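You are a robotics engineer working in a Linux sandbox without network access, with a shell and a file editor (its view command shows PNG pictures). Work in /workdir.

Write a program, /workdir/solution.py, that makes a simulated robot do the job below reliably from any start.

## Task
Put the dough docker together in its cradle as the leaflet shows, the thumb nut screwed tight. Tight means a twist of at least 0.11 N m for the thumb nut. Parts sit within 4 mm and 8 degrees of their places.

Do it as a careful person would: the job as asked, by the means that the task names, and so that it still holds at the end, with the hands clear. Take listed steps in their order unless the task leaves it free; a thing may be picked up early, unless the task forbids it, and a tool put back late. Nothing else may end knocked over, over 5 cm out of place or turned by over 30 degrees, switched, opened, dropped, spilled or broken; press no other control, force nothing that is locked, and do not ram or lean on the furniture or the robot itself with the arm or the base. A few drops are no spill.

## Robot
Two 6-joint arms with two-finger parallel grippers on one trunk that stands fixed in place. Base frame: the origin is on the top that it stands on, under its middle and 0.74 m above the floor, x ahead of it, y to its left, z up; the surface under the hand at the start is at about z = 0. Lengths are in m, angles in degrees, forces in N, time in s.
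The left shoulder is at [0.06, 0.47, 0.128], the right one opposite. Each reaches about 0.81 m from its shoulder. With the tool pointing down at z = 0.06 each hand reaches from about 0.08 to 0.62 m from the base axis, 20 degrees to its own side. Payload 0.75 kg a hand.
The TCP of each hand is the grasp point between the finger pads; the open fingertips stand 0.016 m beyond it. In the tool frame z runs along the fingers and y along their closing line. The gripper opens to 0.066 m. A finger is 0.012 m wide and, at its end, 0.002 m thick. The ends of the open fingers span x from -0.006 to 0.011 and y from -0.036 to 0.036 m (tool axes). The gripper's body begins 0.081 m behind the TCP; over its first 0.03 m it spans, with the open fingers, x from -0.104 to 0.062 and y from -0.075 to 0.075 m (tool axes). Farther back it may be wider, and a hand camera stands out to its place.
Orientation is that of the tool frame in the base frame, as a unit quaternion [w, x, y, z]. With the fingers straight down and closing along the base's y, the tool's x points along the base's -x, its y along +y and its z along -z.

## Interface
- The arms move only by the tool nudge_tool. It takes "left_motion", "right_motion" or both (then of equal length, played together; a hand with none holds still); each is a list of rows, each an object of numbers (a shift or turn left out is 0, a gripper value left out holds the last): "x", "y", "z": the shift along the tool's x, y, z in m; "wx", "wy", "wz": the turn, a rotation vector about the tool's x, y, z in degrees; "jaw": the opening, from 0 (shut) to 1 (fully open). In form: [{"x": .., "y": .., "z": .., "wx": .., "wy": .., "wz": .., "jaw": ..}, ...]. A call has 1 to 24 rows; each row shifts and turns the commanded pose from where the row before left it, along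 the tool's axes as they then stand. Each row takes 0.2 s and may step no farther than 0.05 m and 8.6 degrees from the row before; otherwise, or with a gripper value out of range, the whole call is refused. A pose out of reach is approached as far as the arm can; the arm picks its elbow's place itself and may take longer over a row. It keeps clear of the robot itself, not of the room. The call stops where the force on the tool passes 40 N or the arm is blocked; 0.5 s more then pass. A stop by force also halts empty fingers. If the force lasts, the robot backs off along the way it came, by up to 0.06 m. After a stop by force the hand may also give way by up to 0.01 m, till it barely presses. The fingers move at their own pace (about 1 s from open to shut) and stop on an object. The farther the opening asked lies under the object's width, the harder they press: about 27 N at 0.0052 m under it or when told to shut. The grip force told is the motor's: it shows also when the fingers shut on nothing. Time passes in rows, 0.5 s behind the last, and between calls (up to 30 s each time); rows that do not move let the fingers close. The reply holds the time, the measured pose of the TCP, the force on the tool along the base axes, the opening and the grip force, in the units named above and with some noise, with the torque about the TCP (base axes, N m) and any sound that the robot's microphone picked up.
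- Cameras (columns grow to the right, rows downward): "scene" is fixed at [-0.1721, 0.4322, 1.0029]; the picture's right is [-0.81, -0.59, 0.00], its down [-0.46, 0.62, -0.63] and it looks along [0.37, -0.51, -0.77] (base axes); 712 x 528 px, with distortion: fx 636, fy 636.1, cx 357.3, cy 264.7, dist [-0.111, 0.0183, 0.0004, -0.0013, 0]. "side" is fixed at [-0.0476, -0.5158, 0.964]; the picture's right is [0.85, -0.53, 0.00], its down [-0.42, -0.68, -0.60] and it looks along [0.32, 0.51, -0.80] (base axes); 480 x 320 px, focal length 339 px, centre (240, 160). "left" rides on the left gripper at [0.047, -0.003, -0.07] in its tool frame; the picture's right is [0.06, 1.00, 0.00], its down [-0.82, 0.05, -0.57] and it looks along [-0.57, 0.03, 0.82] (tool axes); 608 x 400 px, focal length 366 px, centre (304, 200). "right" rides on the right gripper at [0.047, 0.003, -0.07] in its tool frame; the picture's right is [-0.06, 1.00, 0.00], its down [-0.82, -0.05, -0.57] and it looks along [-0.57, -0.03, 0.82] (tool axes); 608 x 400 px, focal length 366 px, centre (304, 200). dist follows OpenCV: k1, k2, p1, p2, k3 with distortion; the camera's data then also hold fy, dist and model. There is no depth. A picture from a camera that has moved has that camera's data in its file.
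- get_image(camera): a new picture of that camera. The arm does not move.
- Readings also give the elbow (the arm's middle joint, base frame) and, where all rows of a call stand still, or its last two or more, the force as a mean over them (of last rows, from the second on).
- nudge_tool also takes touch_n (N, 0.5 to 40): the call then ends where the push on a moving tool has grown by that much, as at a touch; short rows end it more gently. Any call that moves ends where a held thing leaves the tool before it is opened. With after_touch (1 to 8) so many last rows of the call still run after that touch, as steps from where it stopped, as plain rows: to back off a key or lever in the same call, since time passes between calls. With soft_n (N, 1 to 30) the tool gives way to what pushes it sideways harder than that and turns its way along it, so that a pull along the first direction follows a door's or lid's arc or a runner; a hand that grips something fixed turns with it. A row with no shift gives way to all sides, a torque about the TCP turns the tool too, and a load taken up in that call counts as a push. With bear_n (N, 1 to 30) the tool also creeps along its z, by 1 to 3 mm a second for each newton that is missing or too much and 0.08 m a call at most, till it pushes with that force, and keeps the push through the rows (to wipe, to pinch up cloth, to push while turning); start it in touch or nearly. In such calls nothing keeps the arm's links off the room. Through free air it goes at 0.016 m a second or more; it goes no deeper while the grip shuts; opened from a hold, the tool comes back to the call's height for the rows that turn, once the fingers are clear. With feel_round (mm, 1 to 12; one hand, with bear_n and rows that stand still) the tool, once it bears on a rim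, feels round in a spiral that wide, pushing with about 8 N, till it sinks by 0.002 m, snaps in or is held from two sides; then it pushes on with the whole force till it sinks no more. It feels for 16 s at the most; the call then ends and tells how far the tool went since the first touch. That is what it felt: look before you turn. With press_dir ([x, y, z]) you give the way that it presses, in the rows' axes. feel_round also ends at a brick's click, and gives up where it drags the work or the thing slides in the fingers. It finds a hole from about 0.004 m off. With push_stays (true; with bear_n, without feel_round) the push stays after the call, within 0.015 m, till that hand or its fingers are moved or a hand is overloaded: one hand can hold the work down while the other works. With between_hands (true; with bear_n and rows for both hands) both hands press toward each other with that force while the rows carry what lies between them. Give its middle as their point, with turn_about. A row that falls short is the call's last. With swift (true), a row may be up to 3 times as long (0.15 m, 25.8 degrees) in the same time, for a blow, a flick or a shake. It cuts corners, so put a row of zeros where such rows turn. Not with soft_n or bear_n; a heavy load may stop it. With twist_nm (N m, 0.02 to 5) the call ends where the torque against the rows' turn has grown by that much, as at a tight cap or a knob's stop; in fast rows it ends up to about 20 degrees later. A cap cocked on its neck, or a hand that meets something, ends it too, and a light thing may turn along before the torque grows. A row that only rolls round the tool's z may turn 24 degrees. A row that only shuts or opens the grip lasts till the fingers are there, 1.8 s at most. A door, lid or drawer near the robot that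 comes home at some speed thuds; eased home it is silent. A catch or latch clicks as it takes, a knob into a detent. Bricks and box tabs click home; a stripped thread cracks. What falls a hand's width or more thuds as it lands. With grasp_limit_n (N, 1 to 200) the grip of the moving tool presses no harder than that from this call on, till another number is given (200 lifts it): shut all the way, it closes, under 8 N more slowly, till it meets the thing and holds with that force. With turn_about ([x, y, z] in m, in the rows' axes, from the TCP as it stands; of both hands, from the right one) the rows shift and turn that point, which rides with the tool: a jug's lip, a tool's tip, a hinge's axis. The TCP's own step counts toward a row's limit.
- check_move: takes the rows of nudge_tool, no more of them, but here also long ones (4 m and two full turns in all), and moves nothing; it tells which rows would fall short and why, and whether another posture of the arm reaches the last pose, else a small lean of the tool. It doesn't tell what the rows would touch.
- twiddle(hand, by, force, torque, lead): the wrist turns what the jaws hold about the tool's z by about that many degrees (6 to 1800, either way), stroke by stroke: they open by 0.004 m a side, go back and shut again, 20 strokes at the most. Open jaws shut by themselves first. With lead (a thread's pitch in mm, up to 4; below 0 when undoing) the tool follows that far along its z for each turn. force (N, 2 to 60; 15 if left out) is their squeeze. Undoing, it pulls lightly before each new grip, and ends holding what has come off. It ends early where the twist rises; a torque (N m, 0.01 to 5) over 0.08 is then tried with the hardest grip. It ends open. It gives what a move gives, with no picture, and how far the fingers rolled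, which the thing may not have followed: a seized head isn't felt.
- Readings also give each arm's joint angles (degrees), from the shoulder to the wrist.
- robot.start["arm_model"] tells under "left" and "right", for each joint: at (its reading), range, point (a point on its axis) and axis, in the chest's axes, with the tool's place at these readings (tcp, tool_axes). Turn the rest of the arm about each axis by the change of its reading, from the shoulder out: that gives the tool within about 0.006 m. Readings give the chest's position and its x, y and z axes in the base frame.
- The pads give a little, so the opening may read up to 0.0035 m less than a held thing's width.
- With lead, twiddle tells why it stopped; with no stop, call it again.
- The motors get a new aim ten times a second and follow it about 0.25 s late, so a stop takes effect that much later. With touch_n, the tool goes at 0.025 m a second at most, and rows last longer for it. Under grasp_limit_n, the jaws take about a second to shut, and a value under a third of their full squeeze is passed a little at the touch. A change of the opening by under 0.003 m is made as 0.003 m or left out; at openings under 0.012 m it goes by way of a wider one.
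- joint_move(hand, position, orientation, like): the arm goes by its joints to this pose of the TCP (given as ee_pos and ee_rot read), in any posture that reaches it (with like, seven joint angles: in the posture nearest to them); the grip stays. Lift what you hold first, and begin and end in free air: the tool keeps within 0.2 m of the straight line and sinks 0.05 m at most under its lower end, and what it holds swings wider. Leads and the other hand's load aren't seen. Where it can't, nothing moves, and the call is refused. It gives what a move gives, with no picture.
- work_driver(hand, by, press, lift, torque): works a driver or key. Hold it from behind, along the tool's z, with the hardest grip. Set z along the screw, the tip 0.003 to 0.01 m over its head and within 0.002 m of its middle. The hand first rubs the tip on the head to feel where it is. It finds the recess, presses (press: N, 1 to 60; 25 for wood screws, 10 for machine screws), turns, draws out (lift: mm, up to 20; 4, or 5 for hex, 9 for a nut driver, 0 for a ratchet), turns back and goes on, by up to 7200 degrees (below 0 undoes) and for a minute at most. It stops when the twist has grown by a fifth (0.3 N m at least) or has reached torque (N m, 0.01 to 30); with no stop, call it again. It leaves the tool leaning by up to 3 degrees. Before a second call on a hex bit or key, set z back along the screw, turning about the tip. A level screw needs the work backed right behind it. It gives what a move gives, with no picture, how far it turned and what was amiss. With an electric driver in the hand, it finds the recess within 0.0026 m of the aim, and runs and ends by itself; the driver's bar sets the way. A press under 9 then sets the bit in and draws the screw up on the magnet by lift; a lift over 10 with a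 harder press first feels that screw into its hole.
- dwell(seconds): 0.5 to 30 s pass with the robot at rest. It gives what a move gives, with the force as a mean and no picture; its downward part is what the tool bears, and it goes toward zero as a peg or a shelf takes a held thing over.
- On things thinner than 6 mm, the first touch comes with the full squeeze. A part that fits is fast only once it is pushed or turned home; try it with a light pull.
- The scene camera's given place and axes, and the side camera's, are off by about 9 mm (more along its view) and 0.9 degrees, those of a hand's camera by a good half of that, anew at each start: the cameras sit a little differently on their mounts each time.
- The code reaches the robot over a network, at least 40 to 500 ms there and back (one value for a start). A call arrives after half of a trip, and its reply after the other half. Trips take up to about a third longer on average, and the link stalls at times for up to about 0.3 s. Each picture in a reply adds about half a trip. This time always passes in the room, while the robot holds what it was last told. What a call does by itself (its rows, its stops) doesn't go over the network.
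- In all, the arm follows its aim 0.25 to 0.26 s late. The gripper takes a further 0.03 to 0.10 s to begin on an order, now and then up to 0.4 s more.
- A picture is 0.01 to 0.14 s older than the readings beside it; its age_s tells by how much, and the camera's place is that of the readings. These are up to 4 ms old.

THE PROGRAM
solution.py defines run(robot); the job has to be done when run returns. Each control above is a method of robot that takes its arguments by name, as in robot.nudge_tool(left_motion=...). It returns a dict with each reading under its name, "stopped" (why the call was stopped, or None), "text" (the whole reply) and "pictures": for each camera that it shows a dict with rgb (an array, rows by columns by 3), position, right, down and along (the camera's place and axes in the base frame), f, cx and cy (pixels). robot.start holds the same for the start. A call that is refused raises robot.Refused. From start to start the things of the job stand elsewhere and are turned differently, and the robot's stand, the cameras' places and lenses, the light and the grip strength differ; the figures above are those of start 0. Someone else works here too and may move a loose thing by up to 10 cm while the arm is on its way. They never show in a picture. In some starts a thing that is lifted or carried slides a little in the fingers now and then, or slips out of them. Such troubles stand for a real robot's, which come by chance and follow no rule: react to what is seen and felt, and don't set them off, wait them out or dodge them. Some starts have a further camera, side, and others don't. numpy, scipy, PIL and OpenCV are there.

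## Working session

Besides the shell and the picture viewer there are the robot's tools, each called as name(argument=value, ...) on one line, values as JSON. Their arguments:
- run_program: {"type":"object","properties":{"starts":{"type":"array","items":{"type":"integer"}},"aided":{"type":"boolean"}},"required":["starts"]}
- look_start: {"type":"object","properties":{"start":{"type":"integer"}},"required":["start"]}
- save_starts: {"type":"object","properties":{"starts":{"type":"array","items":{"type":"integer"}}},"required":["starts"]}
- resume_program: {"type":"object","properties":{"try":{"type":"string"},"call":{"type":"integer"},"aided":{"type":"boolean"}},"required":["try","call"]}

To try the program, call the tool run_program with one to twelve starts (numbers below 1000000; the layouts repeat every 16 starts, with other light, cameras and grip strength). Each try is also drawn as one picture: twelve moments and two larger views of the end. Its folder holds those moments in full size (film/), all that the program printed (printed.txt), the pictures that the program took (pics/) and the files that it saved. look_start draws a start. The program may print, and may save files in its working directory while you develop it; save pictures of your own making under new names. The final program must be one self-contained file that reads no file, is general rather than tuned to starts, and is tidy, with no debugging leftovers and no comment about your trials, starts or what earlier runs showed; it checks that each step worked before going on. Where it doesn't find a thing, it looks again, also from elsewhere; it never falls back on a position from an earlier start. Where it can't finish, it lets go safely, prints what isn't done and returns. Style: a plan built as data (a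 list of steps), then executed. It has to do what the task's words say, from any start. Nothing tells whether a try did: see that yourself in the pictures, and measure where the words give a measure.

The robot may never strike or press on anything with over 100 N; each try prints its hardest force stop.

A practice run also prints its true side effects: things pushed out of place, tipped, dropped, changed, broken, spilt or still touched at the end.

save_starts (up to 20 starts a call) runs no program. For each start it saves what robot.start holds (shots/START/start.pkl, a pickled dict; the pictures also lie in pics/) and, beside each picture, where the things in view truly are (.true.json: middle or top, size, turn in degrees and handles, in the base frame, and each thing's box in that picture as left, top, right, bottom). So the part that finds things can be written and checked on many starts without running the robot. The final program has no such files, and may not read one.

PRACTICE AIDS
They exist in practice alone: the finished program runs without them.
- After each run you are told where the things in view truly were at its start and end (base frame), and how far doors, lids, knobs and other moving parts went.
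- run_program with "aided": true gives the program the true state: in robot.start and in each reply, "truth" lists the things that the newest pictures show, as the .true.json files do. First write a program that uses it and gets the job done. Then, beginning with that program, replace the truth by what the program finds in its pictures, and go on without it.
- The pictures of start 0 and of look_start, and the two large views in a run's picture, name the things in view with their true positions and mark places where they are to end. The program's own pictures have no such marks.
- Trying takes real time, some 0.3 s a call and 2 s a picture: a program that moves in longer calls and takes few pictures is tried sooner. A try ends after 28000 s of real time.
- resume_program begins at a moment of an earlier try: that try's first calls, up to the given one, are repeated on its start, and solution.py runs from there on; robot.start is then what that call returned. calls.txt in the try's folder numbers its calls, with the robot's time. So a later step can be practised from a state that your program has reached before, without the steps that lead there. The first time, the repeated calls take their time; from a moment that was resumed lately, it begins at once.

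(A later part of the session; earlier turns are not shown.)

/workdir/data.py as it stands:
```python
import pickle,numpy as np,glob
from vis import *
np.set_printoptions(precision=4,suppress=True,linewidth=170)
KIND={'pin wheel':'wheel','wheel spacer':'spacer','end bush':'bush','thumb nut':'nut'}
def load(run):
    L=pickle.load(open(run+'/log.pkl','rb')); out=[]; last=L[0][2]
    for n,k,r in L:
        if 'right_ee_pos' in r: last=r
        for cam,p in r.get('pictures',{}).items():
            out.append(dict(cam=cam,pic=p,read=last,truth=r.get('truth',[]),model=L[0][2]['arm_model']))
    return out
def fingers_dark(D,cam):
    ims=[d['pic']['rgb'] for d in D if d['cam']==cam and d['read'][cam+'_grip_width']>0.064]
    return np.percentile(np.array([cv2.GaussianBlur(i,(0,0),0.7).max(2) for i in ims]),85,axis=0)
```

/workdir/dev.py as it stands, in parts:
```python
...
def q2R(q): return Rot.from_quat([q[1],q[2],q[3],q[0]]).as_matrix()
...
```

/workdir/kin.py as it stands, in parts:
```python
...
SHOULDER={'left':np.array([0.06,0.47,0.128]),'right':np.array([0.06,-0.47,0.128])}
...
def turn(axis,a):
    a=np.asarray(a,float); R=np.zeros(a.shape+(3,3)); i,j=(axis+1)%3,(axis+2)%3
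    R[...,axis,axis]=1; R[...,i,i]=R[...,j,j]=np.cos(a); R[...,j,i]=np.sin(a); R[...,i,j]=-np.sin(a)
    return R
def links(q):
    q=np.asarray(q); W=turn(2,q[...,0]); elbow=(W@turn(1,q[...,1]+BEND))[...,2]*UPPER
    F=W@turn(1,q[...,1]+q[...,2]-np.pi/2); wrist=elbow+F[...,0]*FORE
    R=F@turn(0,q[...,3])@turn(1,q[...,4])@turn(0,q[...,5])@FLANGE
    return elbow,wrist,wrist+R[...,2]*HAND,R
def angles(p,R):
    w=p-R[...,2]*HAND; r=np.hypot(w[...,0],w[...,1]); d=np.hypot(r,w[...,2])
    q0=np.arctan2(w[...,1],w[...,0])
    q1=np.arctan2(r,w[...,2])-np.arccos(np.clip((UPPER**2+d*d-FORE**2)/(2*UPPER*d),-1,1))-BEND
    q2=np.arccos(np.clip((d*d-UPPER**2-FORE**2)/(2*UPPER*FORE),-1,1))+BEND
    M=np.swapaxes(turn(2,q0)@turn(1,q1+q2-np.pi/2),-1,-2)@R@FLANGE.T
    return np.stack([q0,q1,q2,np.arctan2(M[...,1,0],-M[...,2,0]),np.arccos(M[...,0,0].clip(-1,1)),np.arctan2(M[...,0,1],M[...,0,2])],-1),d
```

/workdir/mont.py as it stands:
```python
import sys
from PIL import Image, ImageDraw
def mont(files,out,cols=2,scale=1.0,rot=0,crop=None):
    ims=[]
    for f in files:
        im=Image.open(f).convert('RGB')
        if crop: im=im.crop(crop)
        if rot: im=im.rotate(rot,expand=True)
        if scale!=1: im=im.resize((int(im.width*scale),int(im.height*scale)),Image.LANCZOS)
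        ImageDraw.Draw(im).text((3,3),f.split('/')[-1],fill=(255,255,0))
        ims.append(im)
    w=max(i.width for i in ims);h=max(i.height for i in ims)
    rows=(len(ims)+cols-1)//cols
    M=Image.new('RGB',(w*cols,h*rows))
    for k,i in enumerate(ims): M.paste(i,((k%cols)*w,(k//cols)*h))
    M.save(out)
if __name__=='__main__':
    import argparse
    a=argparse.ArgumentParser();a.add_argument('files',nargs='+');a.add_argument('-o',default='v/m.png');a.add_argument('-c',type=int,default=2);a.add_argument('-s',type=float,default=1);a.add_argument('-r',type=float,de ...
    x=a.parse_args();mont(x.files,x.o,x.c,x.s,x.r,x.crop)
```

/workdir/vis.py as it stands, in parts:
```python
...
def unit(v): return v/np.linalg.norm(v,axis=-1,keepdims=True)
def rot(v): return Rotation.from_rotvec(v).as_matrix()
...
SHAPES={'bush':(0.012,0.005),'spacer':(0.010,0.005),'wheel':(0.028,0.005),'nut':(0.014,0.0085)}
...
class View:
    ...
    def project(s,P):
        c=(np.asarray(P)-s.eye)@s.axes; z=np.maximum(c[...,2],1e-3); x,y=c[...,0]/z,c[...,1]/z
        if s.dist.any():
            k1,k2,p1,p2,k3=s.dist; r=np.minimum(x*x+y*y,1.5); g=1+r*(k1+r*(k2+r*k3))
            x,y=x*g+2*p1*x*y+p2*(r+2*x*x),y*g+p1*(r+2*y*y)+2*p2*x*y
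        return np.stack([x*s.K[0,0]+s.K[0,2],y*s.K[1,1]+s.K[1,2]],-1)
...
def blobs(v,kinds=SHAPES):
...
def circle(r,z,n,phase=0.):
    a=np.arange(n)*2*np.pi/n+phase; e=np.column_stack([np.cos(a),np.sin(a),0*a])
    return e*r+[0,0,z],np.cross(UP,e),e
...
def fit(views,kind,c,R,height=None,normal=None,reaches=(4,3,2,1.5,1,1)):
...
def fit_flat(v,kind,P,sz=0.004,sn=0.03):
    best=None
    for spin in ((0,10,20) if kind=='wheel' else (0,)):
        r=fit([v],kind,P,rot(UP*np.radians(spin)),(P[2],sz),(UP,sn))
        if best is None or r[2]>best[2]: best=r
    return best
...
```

```bash
cd /workdir && cat t5.py && cat > t11.py <<'E'
from data import *
from kin import *
from dev import q2R
from scipy.optimize import least_squares
np.set_printoptions(precision=2)
O=pickle.load(open('obs.pkl','rb')); M=pickle.load(open('mounts.pkl','rb'))
NOM={}
for run in sorted(glob.glob('runs/004_*')):
    D=load(run)
    for d in D:
        h=d['cam']
        if h in SHOULDER:
            R=q2R(d['read'][h+'_ee_rot']); v=View(d['pic']); NOM.setdefault(h,[]).append(((v.eye-d['read'][h+'_ee_pos'])@R,R.T@v.axes))
for h in NOM:
    NOM[h]=(np.median([n[0] for n in NOM[h]],0),Rotation.from_matrix(np.median([n[1] for n in NOM[h]],0)).as_matrix()); print(h,list(np.round(NOM[h][0],5)),np.round(NOM[h][1].T,4).tolist())
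CAL={};DF=[]
keys=sorted(O,key=lambda k:(k[0],k[1]))
for i,key in enumerate(keys):
    obs,m=O[key]; h=key[1]; e,A=NOM[h]
    R=np.array([o['axes']@A.T for o in obs]); p=np.array([o['eye'] for o in obs])-R@e
    q=angles(p-SHOULDER[h],R)[0]; T=np.array([o['true'] for o in obs]); C=np.array([o['c'] for o in obs])
    def res(x,pr):
        _,_,p,R=links(q+np.radians(x[:6])); eye=p+SHOULDER[h]+x[6:9]*1e-3+R@(e+x[9:12]*1e-3); ax=R@A@rot(np.radians(x[12:15]))
        c=np.einsum('ni,nij->nj',T-eye,ax); u=unit(C); d=c-C; along=(d*u).sum(1)
        return np.r_[((d-u*along[:,None])[:,:2]*1e3).ravel(),along*1e3*(0.1/c[:,2])**2*0.5,x/pr*0.4]
    pr=np.r_[[3]*6,5,5,5,[6]*3,[.4]*3]
    s=least_squares(res,np.zeros(15),args=(pr,),loss='soft_l1',x_scale=pr); CAL[key]=s.x
    sd=np.sqrt(np.diag(np.linalg.inv(s.jac.T@s.jac)))*0.4
    print(key,len(obs),'%.2f'%s.fun[:2*len(obs)].std(),s.x,'\n      mount-finger',s.x[9:12]-M[i,:3],'sd',sd[9:12],'fingerrot',M[i,3:])
    DF.append(s.x[9:12]-M[i,:3])
print(np.mean(DF,0),np.std(DF,0),np.mean(list(CAL.values()),0),np.std(list(CAL.values()),0))
pickle.dump((CAL,NOM),open('cal.pkl','wb'))
E
python3 t11.py
```

```text
from data import *
import sys,time
O={}
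for run in sorted(glob.glob('runs/004_*')):
    D=load(run)
    F={c:cv2.erode((fingers_dark(D,c)>70).astype(np.uint8),np.ones((5,5)))>0 for c in('left','right')}
    for h in F:
        obs=[]
        for i,d in enumerate(D):
            if d['cam']!=h or d['read'][h+'_grip_width']<0.064: continue
            v=View(d['pic']); v.free=F[h]
            for k,P,uv,sz in blobs(v):
                c,R,q,seen=fit_flat(v,k,P,0.02,0.06)
                if q<0.7 or seen<0.9: continue
                T=[t for t in d['truth'] if KIND.get(t['name'])==k]
                if not T: continue
                t=min(T,key=lambda t:np.linalg.norm(np.array(t['centre'])[:2]-c[:2]))
                if np.linalg.norm(np.array(t['centre'])[:2]-c[:2])>0.04 or t['tilt'] not in(0,180): continue
                obs.append(dict(i=i,k=k,q=np.array(d['read'][h+'_joint angles']),eye=v.eye,axes=v.axes,c=(c-v.eye)@v.axes,n=R[:,2]@v.axes,true=np.array(t['centre']),F=d['read'][h+'_wrist_force']))
        O[run,h]=(obs,D[0]['model'][h]); print(run,h,len(obs))
pickle.dump(O,open('obs.pkl','wb'))
right [np.float64(0.04717), np.float64(0.00287), np.float64(-0.07062)] [[-0.0598, 0.9982, 0.0001], [-0.8165, -0.0489, -0.5753], [-0.5742, -0.0345, 0.818]]
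left [np.float64(0.04727), np.float64(-0.00301), np.float64(-0.07079)] [[0.0594, 0.9982, -0.0002], [-0.8163, 0.0485, -0.5757], [-0.5746, 0.0344, 0.8177]]
('runs/004_start1', 'left') 55 0.29 [-0.7   0.21  0.26  1.98  1.02 -2.24  5.92 -1.76 -1.12  5.43 -0.92 -4.23  0.09  0.08  0.01] 
      mount-finger [ 3.92  0.17 -0.55] sd [0.33 0.53 0.93] fingerrot [0.18 0.23 0.16]
('runs/004_start1', 'right') 66 0.42 [ 0.39 -0.17 -0.11 -1.28 -0.84  2.12 -2.82  1.15 -2.38 -8.01  2.4   7.78  0.23  0.02  0.05] 
      mount-finger [ 3.79 -0.4  -0.13] sd [0.22 0.42 0.77] fingerrot [ 0.47 -0.38  0.61]
('runs/004_start11', 'left') 70 0.42 [ 0.01  0.37  0.2  -0.05  0.81 -0.61  5.75 -0.47  1.69 -4.06 -2.08  3.92 -0.45 -0.34 -0.24] 
      mount-finger [ 3.49 -0.14  0.19] sd [0.22 0.4  0.87] fingerrot [-0.38 -0.18 -0.11]
('runs/004_start11', 'right') 53 0.49 [ 0.27  0.26 -0.8  -0.86 -0.5   0.82 -5.16  2.12 -1.36 -4.65  3.86  0.   -0.29 -0.39 -0.26] 
      mount-finger [4.24 0.15 1.72] sd [0.31 0.46 0.74] fingerrot [-0.18 -0.29 -0.55]
('runs/004_start13', 'left') 65 0.30 [-0.39  0.16  0.27  0.98  0.16  3.96  2.26  0.08  0.47  6.28  3.86 -8.29 -0.02 -0.35 -0.18] 
      mount-finger [3.33 1.6  0.43] sd [0.24 0.47 0.84] fingerrot [-0.11  0.44 -0.77]
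('runs/004_start13', 'right') 53 0.34 [-1.51 -0.36  0.09  4.7   0.72  0.53  1.96 -3.68 -2.57 -5.03  0.82  4.03 -0.25 -0.2  -0.13] 
      mount-finger [ 3.73 -0.55 -1.02] sd [0.31 0.5  0.79] fingerrot [-0.01 -0.38 -0.22]
('runs/004_start3', 'left') 28 0.25 [ 1.23 -0.61  0.2  -3.82  2.63 -2.34  8.45  2.95 -3.19 -4.79  4.75  1.14 -0.21 -0.11 -0.15] 
      mount-finger [ 3.4  -0.46 -0.15] sd [0.56 0.54 1.11] fingerrot [-0.16 -0.14  0.01]
('runs/004_start3', 'right') 76 0.29 [-0.63  0.04 -0.17  1.95  2.52  0.89  7.84 -1.95 -1.5   3.59 -0.62  3.31 -0.4  -0.03  0.  ] 
      mount-finger [ 3.98 -1.04  0.49] sd [0.21 0.43 0.67] fingerrot [-0.17 -0.74  0.43]
('runs/004_start4', 'left') 36 0.32 [-0.51 -0.03 -0.27  1.6   1.63  1.76  4.9  -2.19 -3.38  0.38 -1.03  8.16  0.28  0.24  0.21] 
      mount-finger [3.69 0.54 0.04] sd [0.38 0.6  0.84] fingerrot [0.22 0.51 0.49]
('runs/004_start4', 'right') 68 0.23 [ 0.66  0.24 -0.4  -2.19  1.5   1.85  2.47  2.09 -1.82  1.3  -2.44 -6.41  0.19  0.06  0.09] 
      mount-finger [ 2.97 -0.26 -0.23] sd [0.24 0.47 0.74] fingerrot [ 0.12  0.08 -0.33]
('runs/004_start7', 'left') 48 0.26 [-0.26  0.1  -0.03  0.93 -2.07  1.99 -6.64 -0.95 -0.69 -0.54  5.67 -5.79  0.23 -0.06 -0.03] 
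      mount-finger [ 3.21 -0.2   0.32] sd [0.41 0.52 0.97] fingerrot [ 0.22 -0.26  0.43]
('runs/004_start7', 'right') 79 0.37 [ 0.39  0.35 -0.24 -0.88 -1.92  0.94 -7.51 -0.74 -0.05 -2.94 -1.11  5.14 -0.47  0.04  0.05] 
      mount-finger [ 3.32  0.16 -0.22] sd [0.23 0.44 0.66] fingerrot [-0.49 -0.14  0.22]
[ 3.59 -0.04  0.07] [0.35 0.63 0.64] [-0.09  0.05 -0.08  0.25  0.47  0.81  1.45 -0.28 -1.33 -1.09  1.1   0.73 -0.09 -0.09 -0.05] [0.7  0.29 0.31 2.16 1.49 1.74 5.4  1.93 1.44 4.37 2.74 5.42 0.27 0.19 0.14]
```

```bash
cd /workdir && cat > t12.py <<'E'
src=open('t10.py').read().split("        E=np.array")[0]+"        ALL+=rows\n"
ALL=[]
exec(src)
for run in('1','4'):
    o=pickle.load(open('runs/005_start%s/out.pkl'%run,'rb'))
    for a,b in zip(o,o[1:]): ALL.append((np.degrees(b[1]-b[0]),np.degrees(b[1]-a[1]),b[1]))
E=np.array([r[0] for r in ALL]);D=np.array([r[1] for r in ALL]);Q=np.array([r[2] for r in ALL])
el,wr,tcp,R=links(Q); u=turn(2,Q[:,0])[...,0]
re,rw,rt=[(x*u).sum(1) for x in(el,wr,tcp)]
for lo,hi in((0.12,0.8),(0.8,5),(5,200)):
  print(lo,hi)
  for j in range(6):
    m=(abs(D[:,j])>lo)&(abs(D[:,j])<hi)
    X=[np.sign(D[:,j])]+{1:[re,rw-re,rt-rw],2:[rw-re,rt-rw],4:[rt-rw]}.get(j,[])
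    X=np.array(X).T
    if m.sum()<5: continue
    c=np.linalg.lstsq(X[m],E[m,j],rcond=None)[0]; print('   ',j,m.sum(),c,'res %.3f'%(E[m,j]-X[m]@c).std())
E
python3 t12.py
```

```text
0.12 0.8
    0 195 [-0.27] res 0.146
    1 233 [-0.44  3.29  1.97  0.21] res 0.278
    2 257 [-0.4   2.09  0.97] res 0.199
    3 215 [-0.04] res 0.179
    4 313 [-0.04  1.66] res 0.187
    5 207 [-0.17] res 0.271
0.8 5
    0 165 [-0.25] res 0.164
    1 224 [-0.51  2.48  1.8   0.21] res 0.241
    2 187 [-0.55  2.14  1.87] res 0.279
    3 75 [-0.15] res 0.142
    4 132 [-0.18  2.6 ] res 0.229
    5 83 [-0.28] res 0.241
5 200
    0 23 [-0.39] res 0.283
    1 43 [-0.65  1.59  1.95 -0.28] res 0.319
    2 113 [-0.73  2.45  2.94] res 0.466
    4 112 [-0.37  7.12] res 0.285
    5 139 [-0.51] res 0.211
```

```bash
cd /workdir && cat > arm.py <<'E'
import numpy as np
from scipy.spatial.transform import Rotation
from kin import *
from vis import *
MOUNT={'right':(np.array([0.0472,0.0029,-0.0707]),Rotation.from_matrix(np.array([[-0.0597,0.9982,0],[-0.8164,-0.0487,-0.5755],[-0.5744,-0.0344,0.8179]]).T).as_matrix()),
 'left':(np.array([0.0472,-0.0029,-0.0707]),Rotation.from_matrix(np.array([[0.0597,0.9982,0],[-0.8164,0.0487,-0.5755],[-0.5744,0.0344,0.8179]]).T).as_matrix())}
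BAND=np.radians([0.26,0.48,0.48,0.1,0.12,0.25])
DOWN=np.diag([-1.,1,-1])
def rotvec(R): return Rotation.from_matrix(R).as_rotvec()
def ori(yaw=0,pitch=0): return turn(2,np.radians(yaw))@turn(1,-np.radians(pitch))@DOWN
def sag(q):
    elbow,wrist,tcp,_=links(q); out=turn(2,q[0])[:,0]
    a,b,c=elbow@out,(wrist-elbow)@out,(tcp-wrist)@out
    return np.radians([0,2.9*a+1.9*b+0.5*c,2.1*b+1.5*c,0,2*c,0])
class Arm:
    def __init__(s,robot,side,log):
        s.robot,s.side,s.log=robot,side,log; s.error=np.zeros(15); s.bias=np.zeros(6); s.shoulder=SHOULDER[side]
        s.note(robot.start); s.lost()
    def lost(s): s.aim=links(s.q-sag(s.q))[2:]; s.synced=False
    def note(s,r):
        w,x,y,z=r[s.side+'_ee_rot']
        s.q=angles(np.array(r[s.side+'_ee_pos'])-s.shoulder,Rotation.from_quat([x,y,z,w]).as_matrix())[0]
        s.width=r[s.side+'_grip_width']; s.force=np.array(r[s.side+'_wrist_force']); s.reply=r
    def call(s,name,**k):
        r=getattr(s.robot,name)(**k); s.log.append((name,k,r)); s.note(r); return r
    def pose(s,q=None):
        _,_,p,R=links((s.q if q is None else q)+s.error[:6]); return p+s.shoulder+s.error[6:9],R
    def solve(s,p,R):
        q,d=angles(p-s.shoulder-s.error[6:9],R); return q-s.error[:6]
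    def jump(s,p,R):
        q=s.solve(np.array(p,float),R); _,_,p,R=links(q-sag(q)); x,y,z,w=Rotation.from_matrix(R).as_quat().tolist()
        s.call('joint_move',hand=s.side,position=(p+s.shoulder).tolist(),orientation=[w,x,y,z]); s.aim=(p,R); s.synced=True
    def play(s,aims,still=0,**options):
        rows=[]
        for q in aims:
            _,_,p,R=links(q); p0,R0=s.aim; w=np.degrees(rotvec(R0.T@R))
            n=int(max(np.linalg.norm(p-p0)/0.049,np.linalg.norm(w)/8.5))+1
            for i in range(n):
                d=(p-p0)/n@(R0@rot(np.radians(w)*i/n)); rows.append(dict(zip(('x','y','z','wx','wy','wz'),[*d.tolist(),*(w/n).tolist()])))
            s.aim=(p,R)
        rows+=[{'x':0.}]*still
        for i in range(0,len(rows),24):
            r=s.call('nudge_tool',**{s.side+'_motion':rows[i:i+24]},**options)
            if r['stopped']: s.lost(); return False
        return True
    def line(s,p,R=None,step=0.03,learn=False,still=0,**options):
        p0,R0=s.pose(); R=R0 if R is None else R; p=np.array(p,float); w=rotvec(R0.T@R)
        n=int(max(np.linalg.norm(p-p0)/step,np.linalg.norm(w)/np.radians(7.5)))+1
        last=s.q; aims=[]
        for f in np.arange(1,n+1)/n:
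            q=s.solve(p0+f*(p-p0),R0@rot(w*f)); push=np.clip((q-last)/np.radians(0.1),-1,1)
            aims.append(q-sag(q)-s.bias+BAND*push*(abs(push)>0.6)); last=q
        ok=s.play(aims,still,**options)
        if learn and ok: s.bias=np.clip(s.bias+0.4*(s.q-q)*(abs(push)>0.6),-0.012,0.012)
        return ok
    def settle(s,p,R,tol=0.001,ztol=0.0015,tries=8):
        for i in range(tries):
            e=s.pose()[0]-p
            if np.hypot(*e[:2])<tol and abs(e[2])<ztol: break
            s.line(p,R,learn=True)
        return i,np.round((s.pose()[0]-p)*1e3,1)
    def jaw(s,width,**k): return s.call('nudge_tool',**{s.side+'_motion':[{'jaw':float(np.clip(width/0.066,0,1))}]},**k)
    def look(s):
        r=s.robot.get_image(camera=s.side); s.log.append(('get_image',{},r)); pic=r['pictures'][s.side]; v=View(pic)
        e,A=MOUNT[s.side]; R=v.axes@A.T; v.q=angles(v.eye-R@e-s.shoulder,R)[0]; s.place(v); v.truth=r.get('truth'); return v
    def place(s,v):
        p,R=s.pose(v.q); e,A=MOUNT[s.side]; v.eye=p+R@(e+s.error[9:12]); v.axes=R@A@rot(s.error[12:15])
E
cat > exp.py <<'E'
from arm import *
import pickle
np.set_printoptions(precision=4,suppress=True,linewidth=170)
KIND={'pin wheel':'wheel','wheel spacer':'spacer','end bush':'bush','thumb nut':'nut'}
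class Exp:
    def __init__(s,robot,start):
        s.log=[('start',{},robot.start)]; s.arms={h:Arm(robot,h,s.log) for h in('left','right')}; s.f=open('log.txt','w'); s.robot=robot
        CAL=pickle.load(open('/workdir/cal.pkl','rb'))[0]
        for h,a in s.arms.items():
            x=CAL['runs/004_start%d'%start,h]; a.error=np.r_[np.radians(x[:6]),x[6:12]*1e-3,np.radians(x[12:])]
        T=robot.start['truth']; fr=[t for t in T if t['name']=='docker frame'][0]['centre']; s.tip=np.array([fr[0]-0.1,fr[1],0.176])
    def p(s,*a): print(len(s.log)-1,*a,file=s.f,flush=True)
    def save(s): pickle.dump(s.log,open('log.pkl','wb'))
    def state(s,a,tag=''): s.p(tag,'p',a.pose()[0],'tilt',np.round(np.degrees(a.pose()[1][:2,2]),1),'w',a.width,a.reply[a.side+'_gripper_force'],'F',a.force,a.reply['stopped'] or '')
    def az(s,a,p): return np.degrees(np.arctan2(*(np.array(p)-a.shoulder)[1::-1]))
    def grab(s,a,kind,xy,onpin=False,clear=0.0015,px=0.003):
        c=np.array([*xy,0.019]); R=ori(s.az(a,c))
        p=a.pose()[0]; a.line([p[0],p[1],0.22]) if p[2]<0.21 else None
        up=np.array([*c[:2],0.22])
        while np.linalg.norm(up+[0,0,.2]-a.shoulder)>0.595: up[:2]+=(a.shoulder-up)[:2]*.02
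        a.line(up,R); a.line(c+[0,0,0.07],R,still=1)
        for i in range(2):
            v=a.look(); B=[b for b in blobs(v,[kind])]; b=min(B,key=lambda b:np.linalg.norm(b[1][:2]-c[:2]))
            c,Q,q,seen=fit_flat(v,kind,b[1],0.005); s.p(kind,'fit',c,q,seen)
            yaw=s.az(a,c)
            if kind=='wheel':
                ph=np.degrees(np.arctan2(Q[1,0],Q[0,0]))+(0 if onpin else 15); yaw=yaw+(ph-yaw+15)%30-15
            R=ori(yaw); g=c-R[:,0]*px; g[2]=c[2]-SHAPES[kind][1]+0.016+clear
            if i==0: a.line(g+[0,0,0.03],R,still=1)
        a.line(g+[0,0,0.014],R,0.01); s.p('settle',a.settle(g+[0,0,0.014],R))
        a.line(g,R,0.007); s.state(a,'down'); s.p('settle',a.settle(g,R,0.0015,0.001))
        a.jaw(0); s.state(a,'shut'); p,Rm=a.pose(); hand=(c-p)@Rm; s.p('expected in hand',hand)
        a.line(g+[0,0,0.03],R,0.015,still=1); s.state(a,'lifted'); v=a.look(); p,Rm=a.pose(v.q)
        c2,Q2,q,seen=fit([v],kind,p+Rm@hand,Q); hand=(c2-p)@Rm; s.p('seen in hand',hand,Q2[:,2]@Rm,q)
        return hand,Rm.T@Q2
    def thread(s,a,kind,hand,off=(0,0),low=0.10,obs=None):
        p,R=a.pose(); up=np.array([*p[:2],0.215])
        while np.linalg.norm(up+[0,0,.2]-a.shoulder)>0.595: up[:2]+=(a.shoulder-up)[:2]*.02
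        a.line(up,R); R=ori(s.az(a,s.tip)); base=s.tip+[*off,SHAPES[kind][1]]-R@hand
        a.line(base+[0,0,0.02]-R[:,0]*0.03,R,still=1); a.look()
        a.line(base+[0,0,0.012],R,0.01,still=1); a.look()
        a.line(base+[0,0,0.004],R,0.01); s.p('hover',a.settle(base+[0,0,0.004],R,0.0007)); s.state(a,'hover'); a.look()
        if obs: obs.look()
        for dz in(-0.002,-0.008,-0.014):
            a.line(base+[0,0,dz],R,0.003); s.p(dz,np.round((a.pose()[0]-base)*1e3,1),a.force)
        a.look()
        if obs: obs.look()
        return base,R
E
cat > solution.py <<'E'
import sys; sys.path.insert(0,'/workdir')
from exp import *
def run(robot):
    e=Exp(robot,1); a=e.arms['right']; l=e.arms['left']
    try:
        a.jump((0.25,-0.4,0.24),ori(20)); l.jump((0.27,0.17,0.13),ori(-90,45))
        for kind,xy,k in(('bush',(0.455,-0.169),{}),('wheel',(0.355,-0.245),{}),('spacer',(0.463,-0.34),{}),('wheel',(0.478,-0.231),dict(onpin=True))):
            hand,Q=e.grab(a,kind,xy,**k)
            base,R=e.thread(a,kind,hand,obs=l)
            if a.pose()[0][2]<base[2]-0.008:
                p=a.pose()[0]
                for z in(0.15,0.125,0.102):
                    a.line([*p[:2],z],R,0.01); e.state(a,'slide')
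                a.look(); l.look(); a.jaw(0.066); e.p(a.reply['text'][-200:]); a.look(); l.look()
                a.line([*p[:2],0.215],R); a.look()
            else: break
    finally: e.save()
E
```

```text
(no output)
```

run_program(starts=[1], aided=true)

```text
start 1: the program ran to its end; ended at 39 s after 36 calls; force stops 0; side effects: dk bush is still touched; picture: runs/006_start1/film.png
truly, at the start (base frame, m): end bush middle [0.212, 0.028, 0.019], turned 64.0 degrees; pin wheel middle [0.232, 0.219, 0.019], turned -107.0 degrees; wheel spacer middle [0.254, 0.12, 0.019], turned 39.0 degrees; pin wheel middle [0.355, 0.165, 0.019], turned -69.0 degrees; wheel spacer middle [0.463, -0.34, 0.005], turned -79.0 degrees; pin wheel middle [0.448, 0.153, 0.019], turned 46.0 degrees; wheel spacer middle [0.309, 0.239, 0.019], turned 123.0 degrees; pin wheel middle [0.23, -0.324, 0.018], turned 6.0 degrees; wheel spacer middle [0.485, -0.09, 0.019], turned 22.0 degrees; pin wheel middle [0.355, -0.245, 0.019], turned -27.0 degrees; wheel spacer middle [0.361, 0.034, 0.019], turned 96.0 degrees; pin wheel middle [0.478, -0.231, 0.019], turned -85.0 degrees; end bush middle [0.455, -0.169, 0.019], turned -153.0 degrees; thumb nut middle [0.377, -0.143, 0.023], turned 118.0 degrees; docker frame middle [0.381, -0.04, 0.095], turned -90.0 degrees; docker board middle [0.355, -0.04, 0.054], turned -90.0 degrees
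truly, at the end (base frame, m): end bush middle [0.212, 0.028, 0.019], turned 64.0 degrees; pin wheel middle [0.232, 0.219, 0.019], turned -107.0 degrees; wheel spacer middle [0.254, 0.12, 0.019], turned 39.0 degrees; pin wheel middle [0.355, 0.165, 0.019], turned -69.0 degrees; wheel spacer middle [0.463, -0.34, 0.005], turned -79.0 degrees; pin wheel middle [0.448, 0.153, 0.019], turned 46.0 degrees; wheel spacer middle [0.309, 0.239, 0.019], turned 123.0 degrees; pin wheel middle [0.23, -0.324, 0.017], turned 6.0 degrees; wheel spacer middle [0.485, -0.09, 0.019], turned 22.0 degrees; pin wheel middle [0.355, -0.245, 0.019], turned -27.0 degrees; wheel spacer middle [0.361, 0.034, 0.019], turned 96.0 degrees; pin wheel middle [0.478, -0.231, 0.019], turned -85.0 degrees; end bush middle [0.282, -0.036, 0.181], turned -126.0 degrees; thumb nut middle [0.377, -0.143, 0.023], turned 118.0 degrees; docker frame middle [0.381, -0.039, 0.095], turned -91.0 degrees; docker board middle [0.355, -0.04, 0.054], turned -90.0 degrees
```

```bash
cd /workdir && cat runs/006_start1/log.txt; ls runs/006_start1/pics/*.png | tr '\n' ' '
```

```text
5 bush fit [ 0.4543 -0.1697  0.0221] 0.8780833143593477 1.0
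7 bush fit [ 0.4542 -0.1694  0.0218] 0.8959192701018508 1.0
12 settle (4, array([0.4, 0.8, 0.3]))
13 down p [ 0.4562 -0.1676  0.0344] tilt [0.1 0.2] w 0.0659 0.1 F [0.5 0.6 2. ] 
13 settle (0, array([-0.4,  0.1,  0.1]))
14 shut p [ 0.4563 -0.1677  0.0332] tilt [0.  0.1] w 0.0238 29.0 F [-0.3  0.   4.4] 
14 expected in hand [ 0.0027 -0.0002  0.0114]
15 lifted p [ 0.4557 -0.1682  0.059 ] tilt [-0.4 -0.2] w 0.0238 29.3 F [-0.7  0.7 -2.2] 
16 seen in hand [0.0023 0.0003 0.0123] [ 0.0537 -0.0199 -0.9984] 0.7630930126851883
29 hover (7, array([-0.2, -0.6, -0. ]))
29 hover p [ 0.2821 -0.0386  0.1972] tilt [-0.  -0.1] w 0.0238 28.9 F [1.6 3.2 0.8] 
32 -0.002 [0.  0.2 1. ] [1.7 2.  3.6]
33 -0.008 [-0.1  1.9  1.1] [ 0.1  2.9 10.1]
34 -0.014 [-0.3  2.3  0.7] [-0.3  3.  13.3]
runs/006_start1/pics/000_left.png runs/006_start1/pics/000_right.png runs/006_start1/pics/000_scene.png runs/006_start1/pics/000_side.png runs/006_start1/pics/006_right.png runs/006_start1/pics/008_right.png runs/006_start1/pics/019_right.png runs/006_start1/pics/023_right.png runs/006_start1/pics/025_right.png runs/006_start1/pics/035_right.png runs/006_start1/pics/036_left.png runs/006_start1/pics/041_right.png runs/006_start1/pics/042_left.png 
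```

```bash
cd /workdir && python3 mont.py runs/006_start1/pics/0{06,08,19,23,25,35}_right.png runs/006_start1/pics/036_left.png runs/006_start1/pics/041_right.png runs/006_start1/pics/042_left.png -o v/m.png -c 3 -s 1
```

```text
(no output)
```

View /workdir/v/m.png

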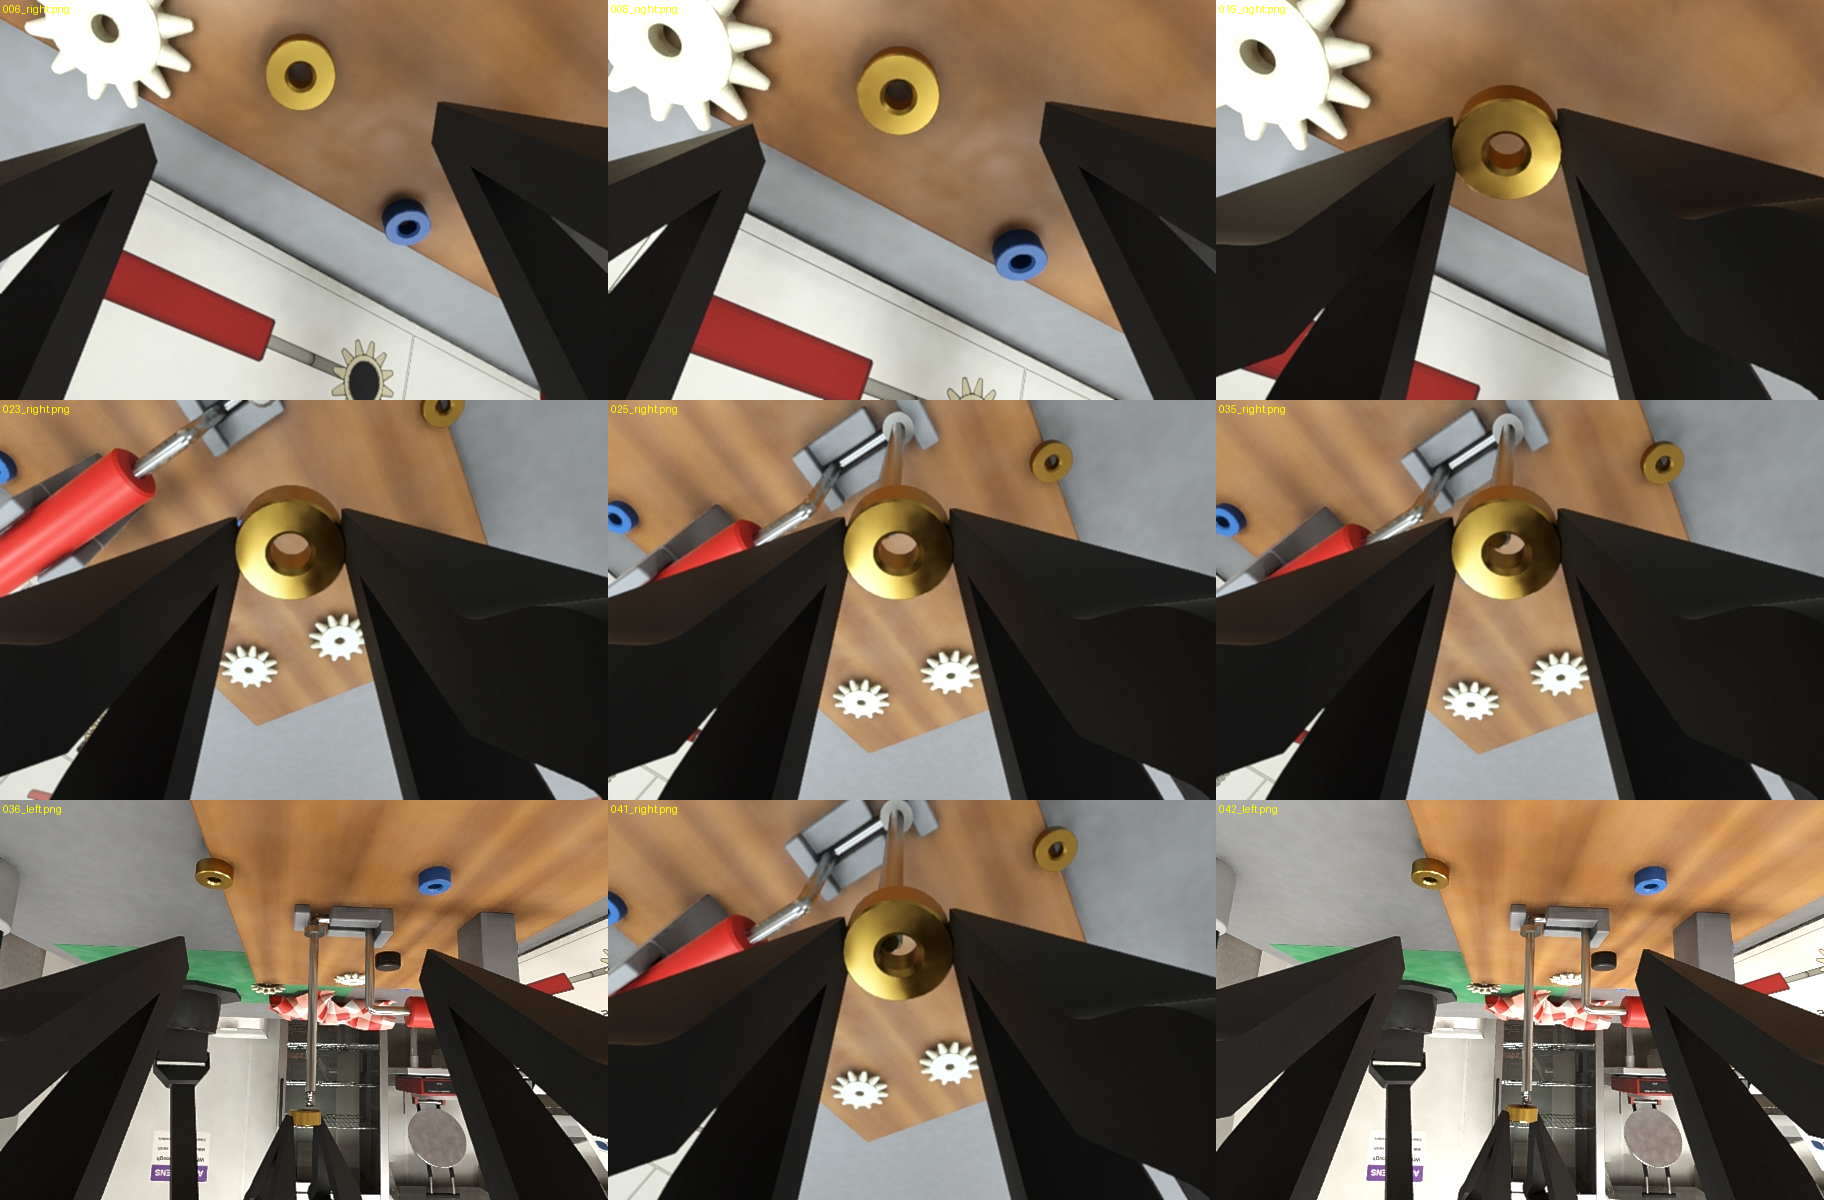

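```bash
cd /workdir && cat > off.py <<'E'
from arm import *
import pickle,glob,types
np.set_printoptions(precision=4,suppress=True,linewidth=170)
KIND={'pin wheel':'wheel','wheel spacer':'spacer','end bush':'bush','thumb nut':'nut'}
def views(run,start=None,cal=True):
    L=pickle.load(open(run+'/log.pkl','rb')); start=start or int(run.split('start')[1])
    rb=types.SimpleNamespace(start=L[0][2]); arms={h:Arm(rb,h,[]) for h in('left','right')}
    if cal:
        CAL=pickle.load(open('/workdir/cal.pkl','rb'))[0]
        for h,a in arms.items():
            x=CAL['runs/004_start%d'%start,h]; a.error=np.r_[np.radians(x[:6]),x[6:12]*1e-3,np.radians(x[12:])]
    out=[]; last=L[0][2]
    for n,k,r in L:
        if 'right_ee_pos' in r: last=r
        for cam,p in r.get('pictures',{}).items():
            if cam in arms:
                rb.get_image=lambda camera: dict(r,pictures={cam:p}); v=arms[cam].look(); v.width=last[cam+'_grip_width']
            else: v=View(p); v.truth=r.get('truth')
            v.cam=cam; out.append(v)
    return out,arms,L[0][2]
E
cat > t13.py <<'E'
from off import *
T=[]
for st in(1,3,4,7,11,13):
    V,arms,S=views('runs/004_start%d'%st); fr=np.array([t for t in S['truth'] if t['name']=='docker frame'][0]['centre'])
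    tip=fr+[-0.0955,0,0.081]; row=[]
    for v in V:
        if v.cam in arms and np.linalg.norm(v.eye-tip)<0.17:
            uv=v.project(tip)
            if 20<uv[0]<590 and 20<uv[1]<380:
                M=np.array([[4,0,110-4*uv[0]],[0,4,150-4*uv[1]]]); im=cv2.warpAffine(v.rgb,M,(220,260),flags=cv2.INTER_CUBIC)
                for r,z in((0.0028,0),(0.004,-0.0012),(0.004,-0.013)):
                    for q in v.project(tip+circle(r,z,12)[0]): cv2.circle(im,tuple(np.round(M@[*q,1]).astype(int)),1,(255,0,255),-1)
                row.append(im)
    row=(row+[np.zeros((260,220,3),np.uint8)]*8)[:8]; T.append(np.hstack(row))
cv2.imwrite('v/m.png',np.vstack(T)[...,::-1])
E
python3 t13.py
```

```text
(no output)
```

View /workdir/v/m.png

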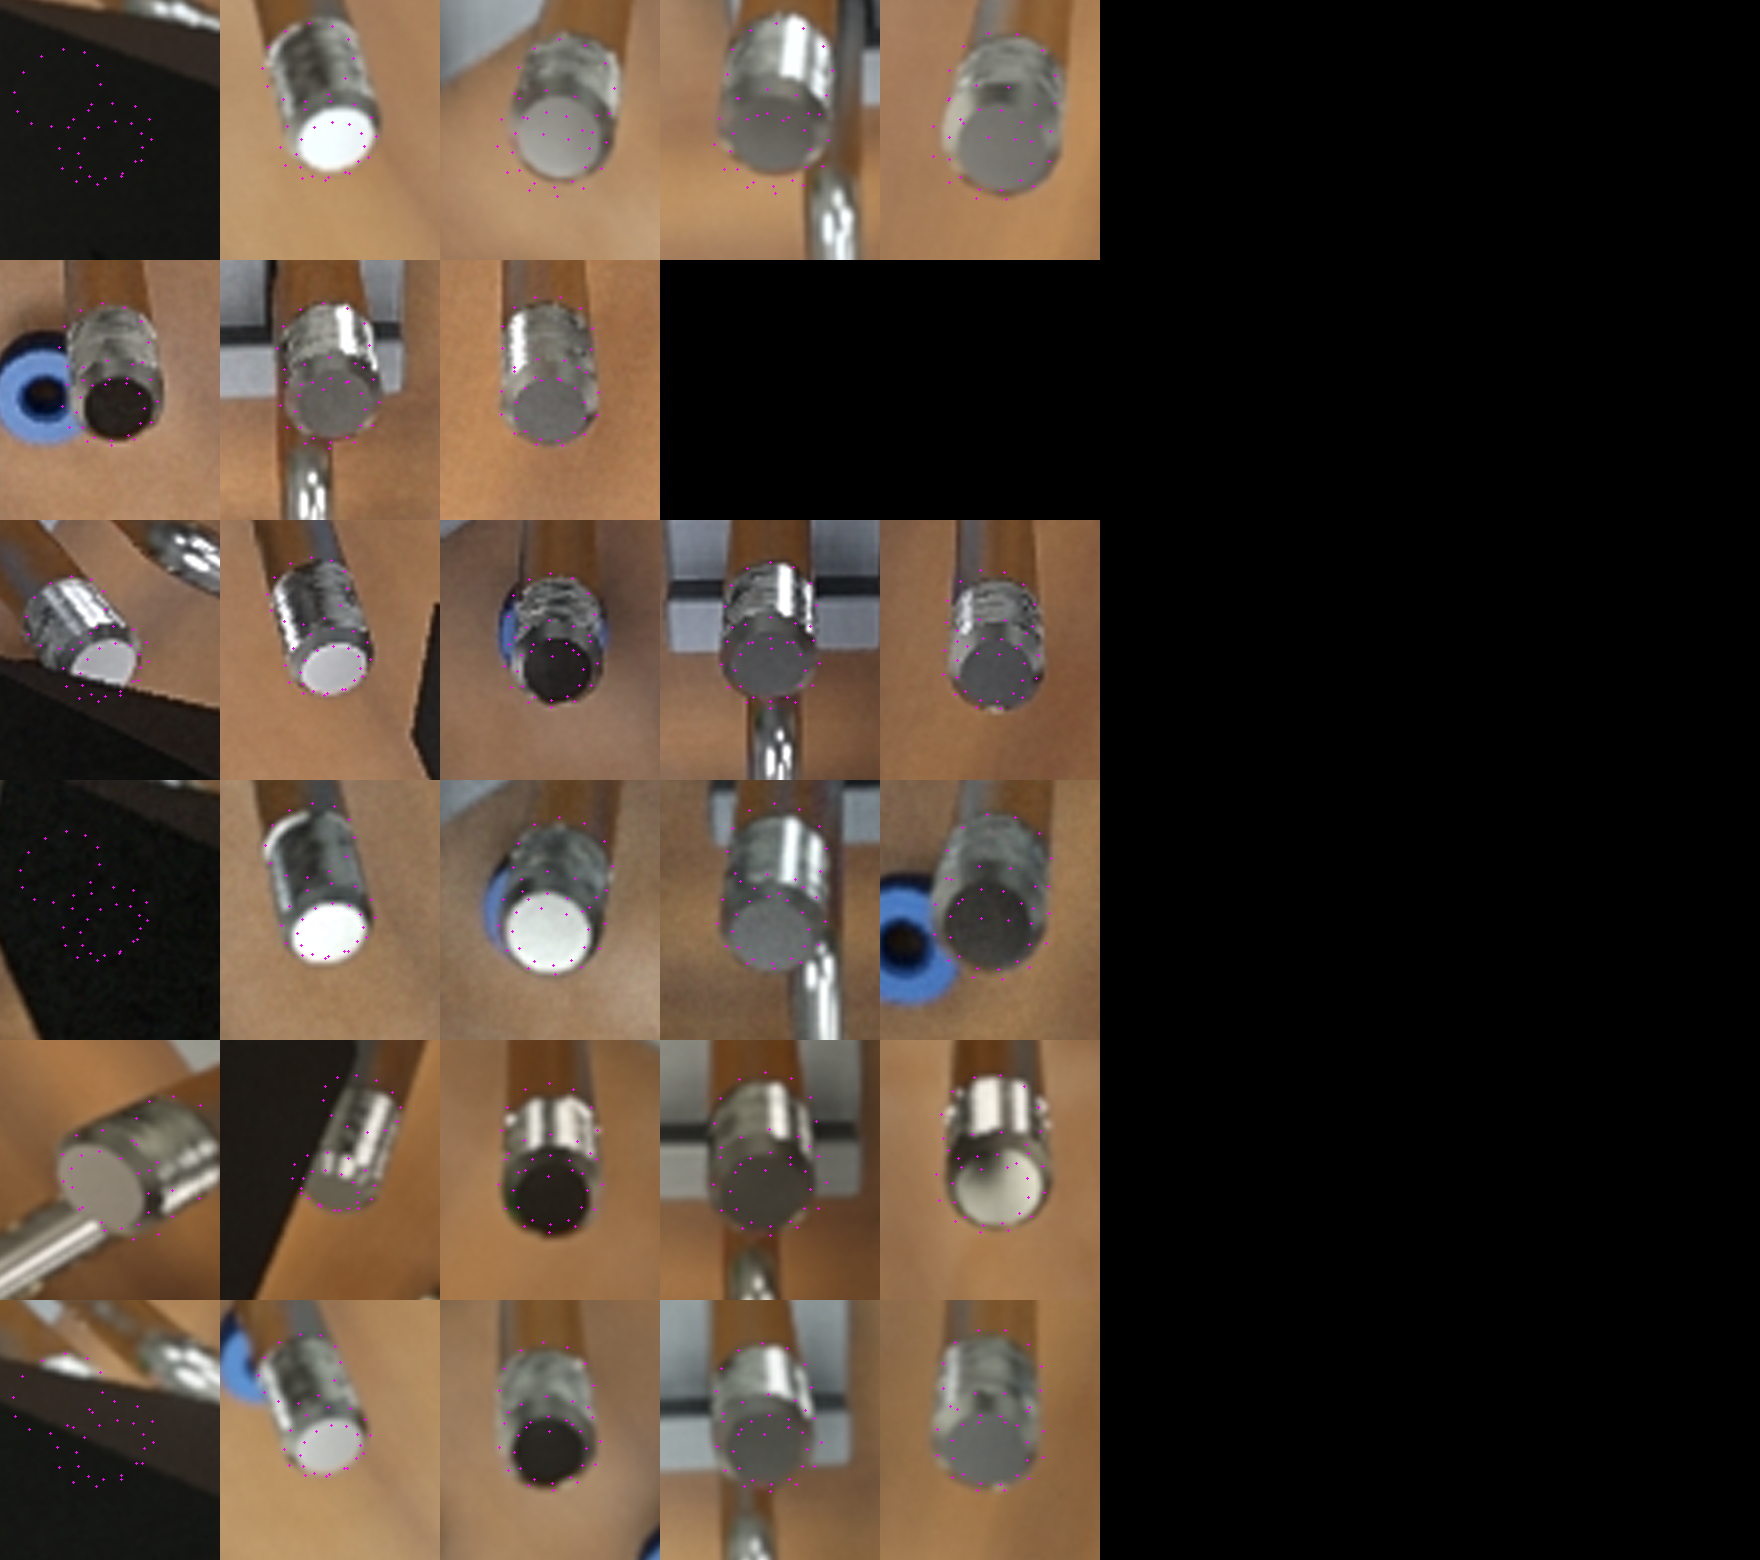

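```bash
cd /workdir && sed -i 's/fr\[0\]-0.1,/fr[0]-0.0955,/' exp.py
```

```text
(no output)
```

run_program(starts=[1], aided=true)

```text
start 1: the program ran to its end; ended at 164 s after 168 calls; force stops 0; side effects: dk frame is still touched; picture: runs/007_start1/film.png
truly, at the start (base frame, m): end bush middle [0.212, 0.028, 0.019], turned 64.0 degrees; pin wheel middle [0.232, 0.219, 0.019], turned -107.0 degrees; wheel spacer middle [0.254, 0.12, 0.019], turned 39.0 degrees; pin wheel middle [0.355, 0.165, 0.019], turned -69.0 degrees; wheel spacer middle [0.463, -0.34, 0.005], turned -79.0 degrees; pin wheel middle [0.448, 0.153, 0.019], turned 46.0 degrees; wheel spacer middle [0.309, 0.239, 0.019], turned 123.0 degrees; pin wheel middle [0.23, -0.324, 0.018], turned 6.0 degrees; wheel spacer middle [0.485, -0.09, 0.019], turned 22.0 degrees; pin wheel middle [0.355, -0.245, 0.019], turned -27.0 degrees; wheel spacer middle [0.361, 0.034, 0.019], turned 96.0 degrees; pin wheel middle [0.478, -0.231, 0.019], turned -85.0 degrees; end bush middle [0.455, -0.169, 0.019], turned -153.0 degrees; thumb nut middle [0.377, -0.143, 0.023], turned 118.0 degrees; docker frame middle [0.381, -0.04, 0.095], turned -90.0 degrees; docker board middle [0.355, -0.04, 0.054], turned -90.0 degrees
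truly, at the end (base frame, m): end bush middle [0.212, 0.028, 0.019], turned 64.0 degrees; pin wheel middle [0.232, 0.219, 0.019], turned -107.0 degrees; wheel spacer middle [0.254, 0.12, 0.019], turned 39.0 degrees; pin wheel middle [0.355, 0.165, 0.019], turned -69.0 degrees; wheel spacer middle [0.463, -0.34, 0.005], turned -79.0 degrees; pin wheel middle [0.448, 0.153, 0.019], turned 46.0 degrees; wheel spacer middle [0.309, 0.239, 0.019], turned 123.0 degrees; pin wheel middle [0.229, -0.349, 0.005], turned 8.0 degrees; wheel spacer middle [0.485, -0.09, 0.019], turned 22.0 degrees; pin wheel middle [0.285, -0.041, 0.048], turned -4.0 degrees; wheel spacer middle [0.361, 0.034, 0.019], turned 97.0 degrees; pin wheel middle [0.478, -0.231, 0.019], turned -85.0 degrees; end bush middle [0.285, -0.041, 0.038], turned -122.0 degrees; thumb nut middle [0.377, -0.143, 0.023], turned 118.0 degrees; docker frame middle [0.381, -0.041, 0.095], turned -89.0 degrees; docker board middle [0.355, -0.04, 0.054], turned -90.0 degrees
```

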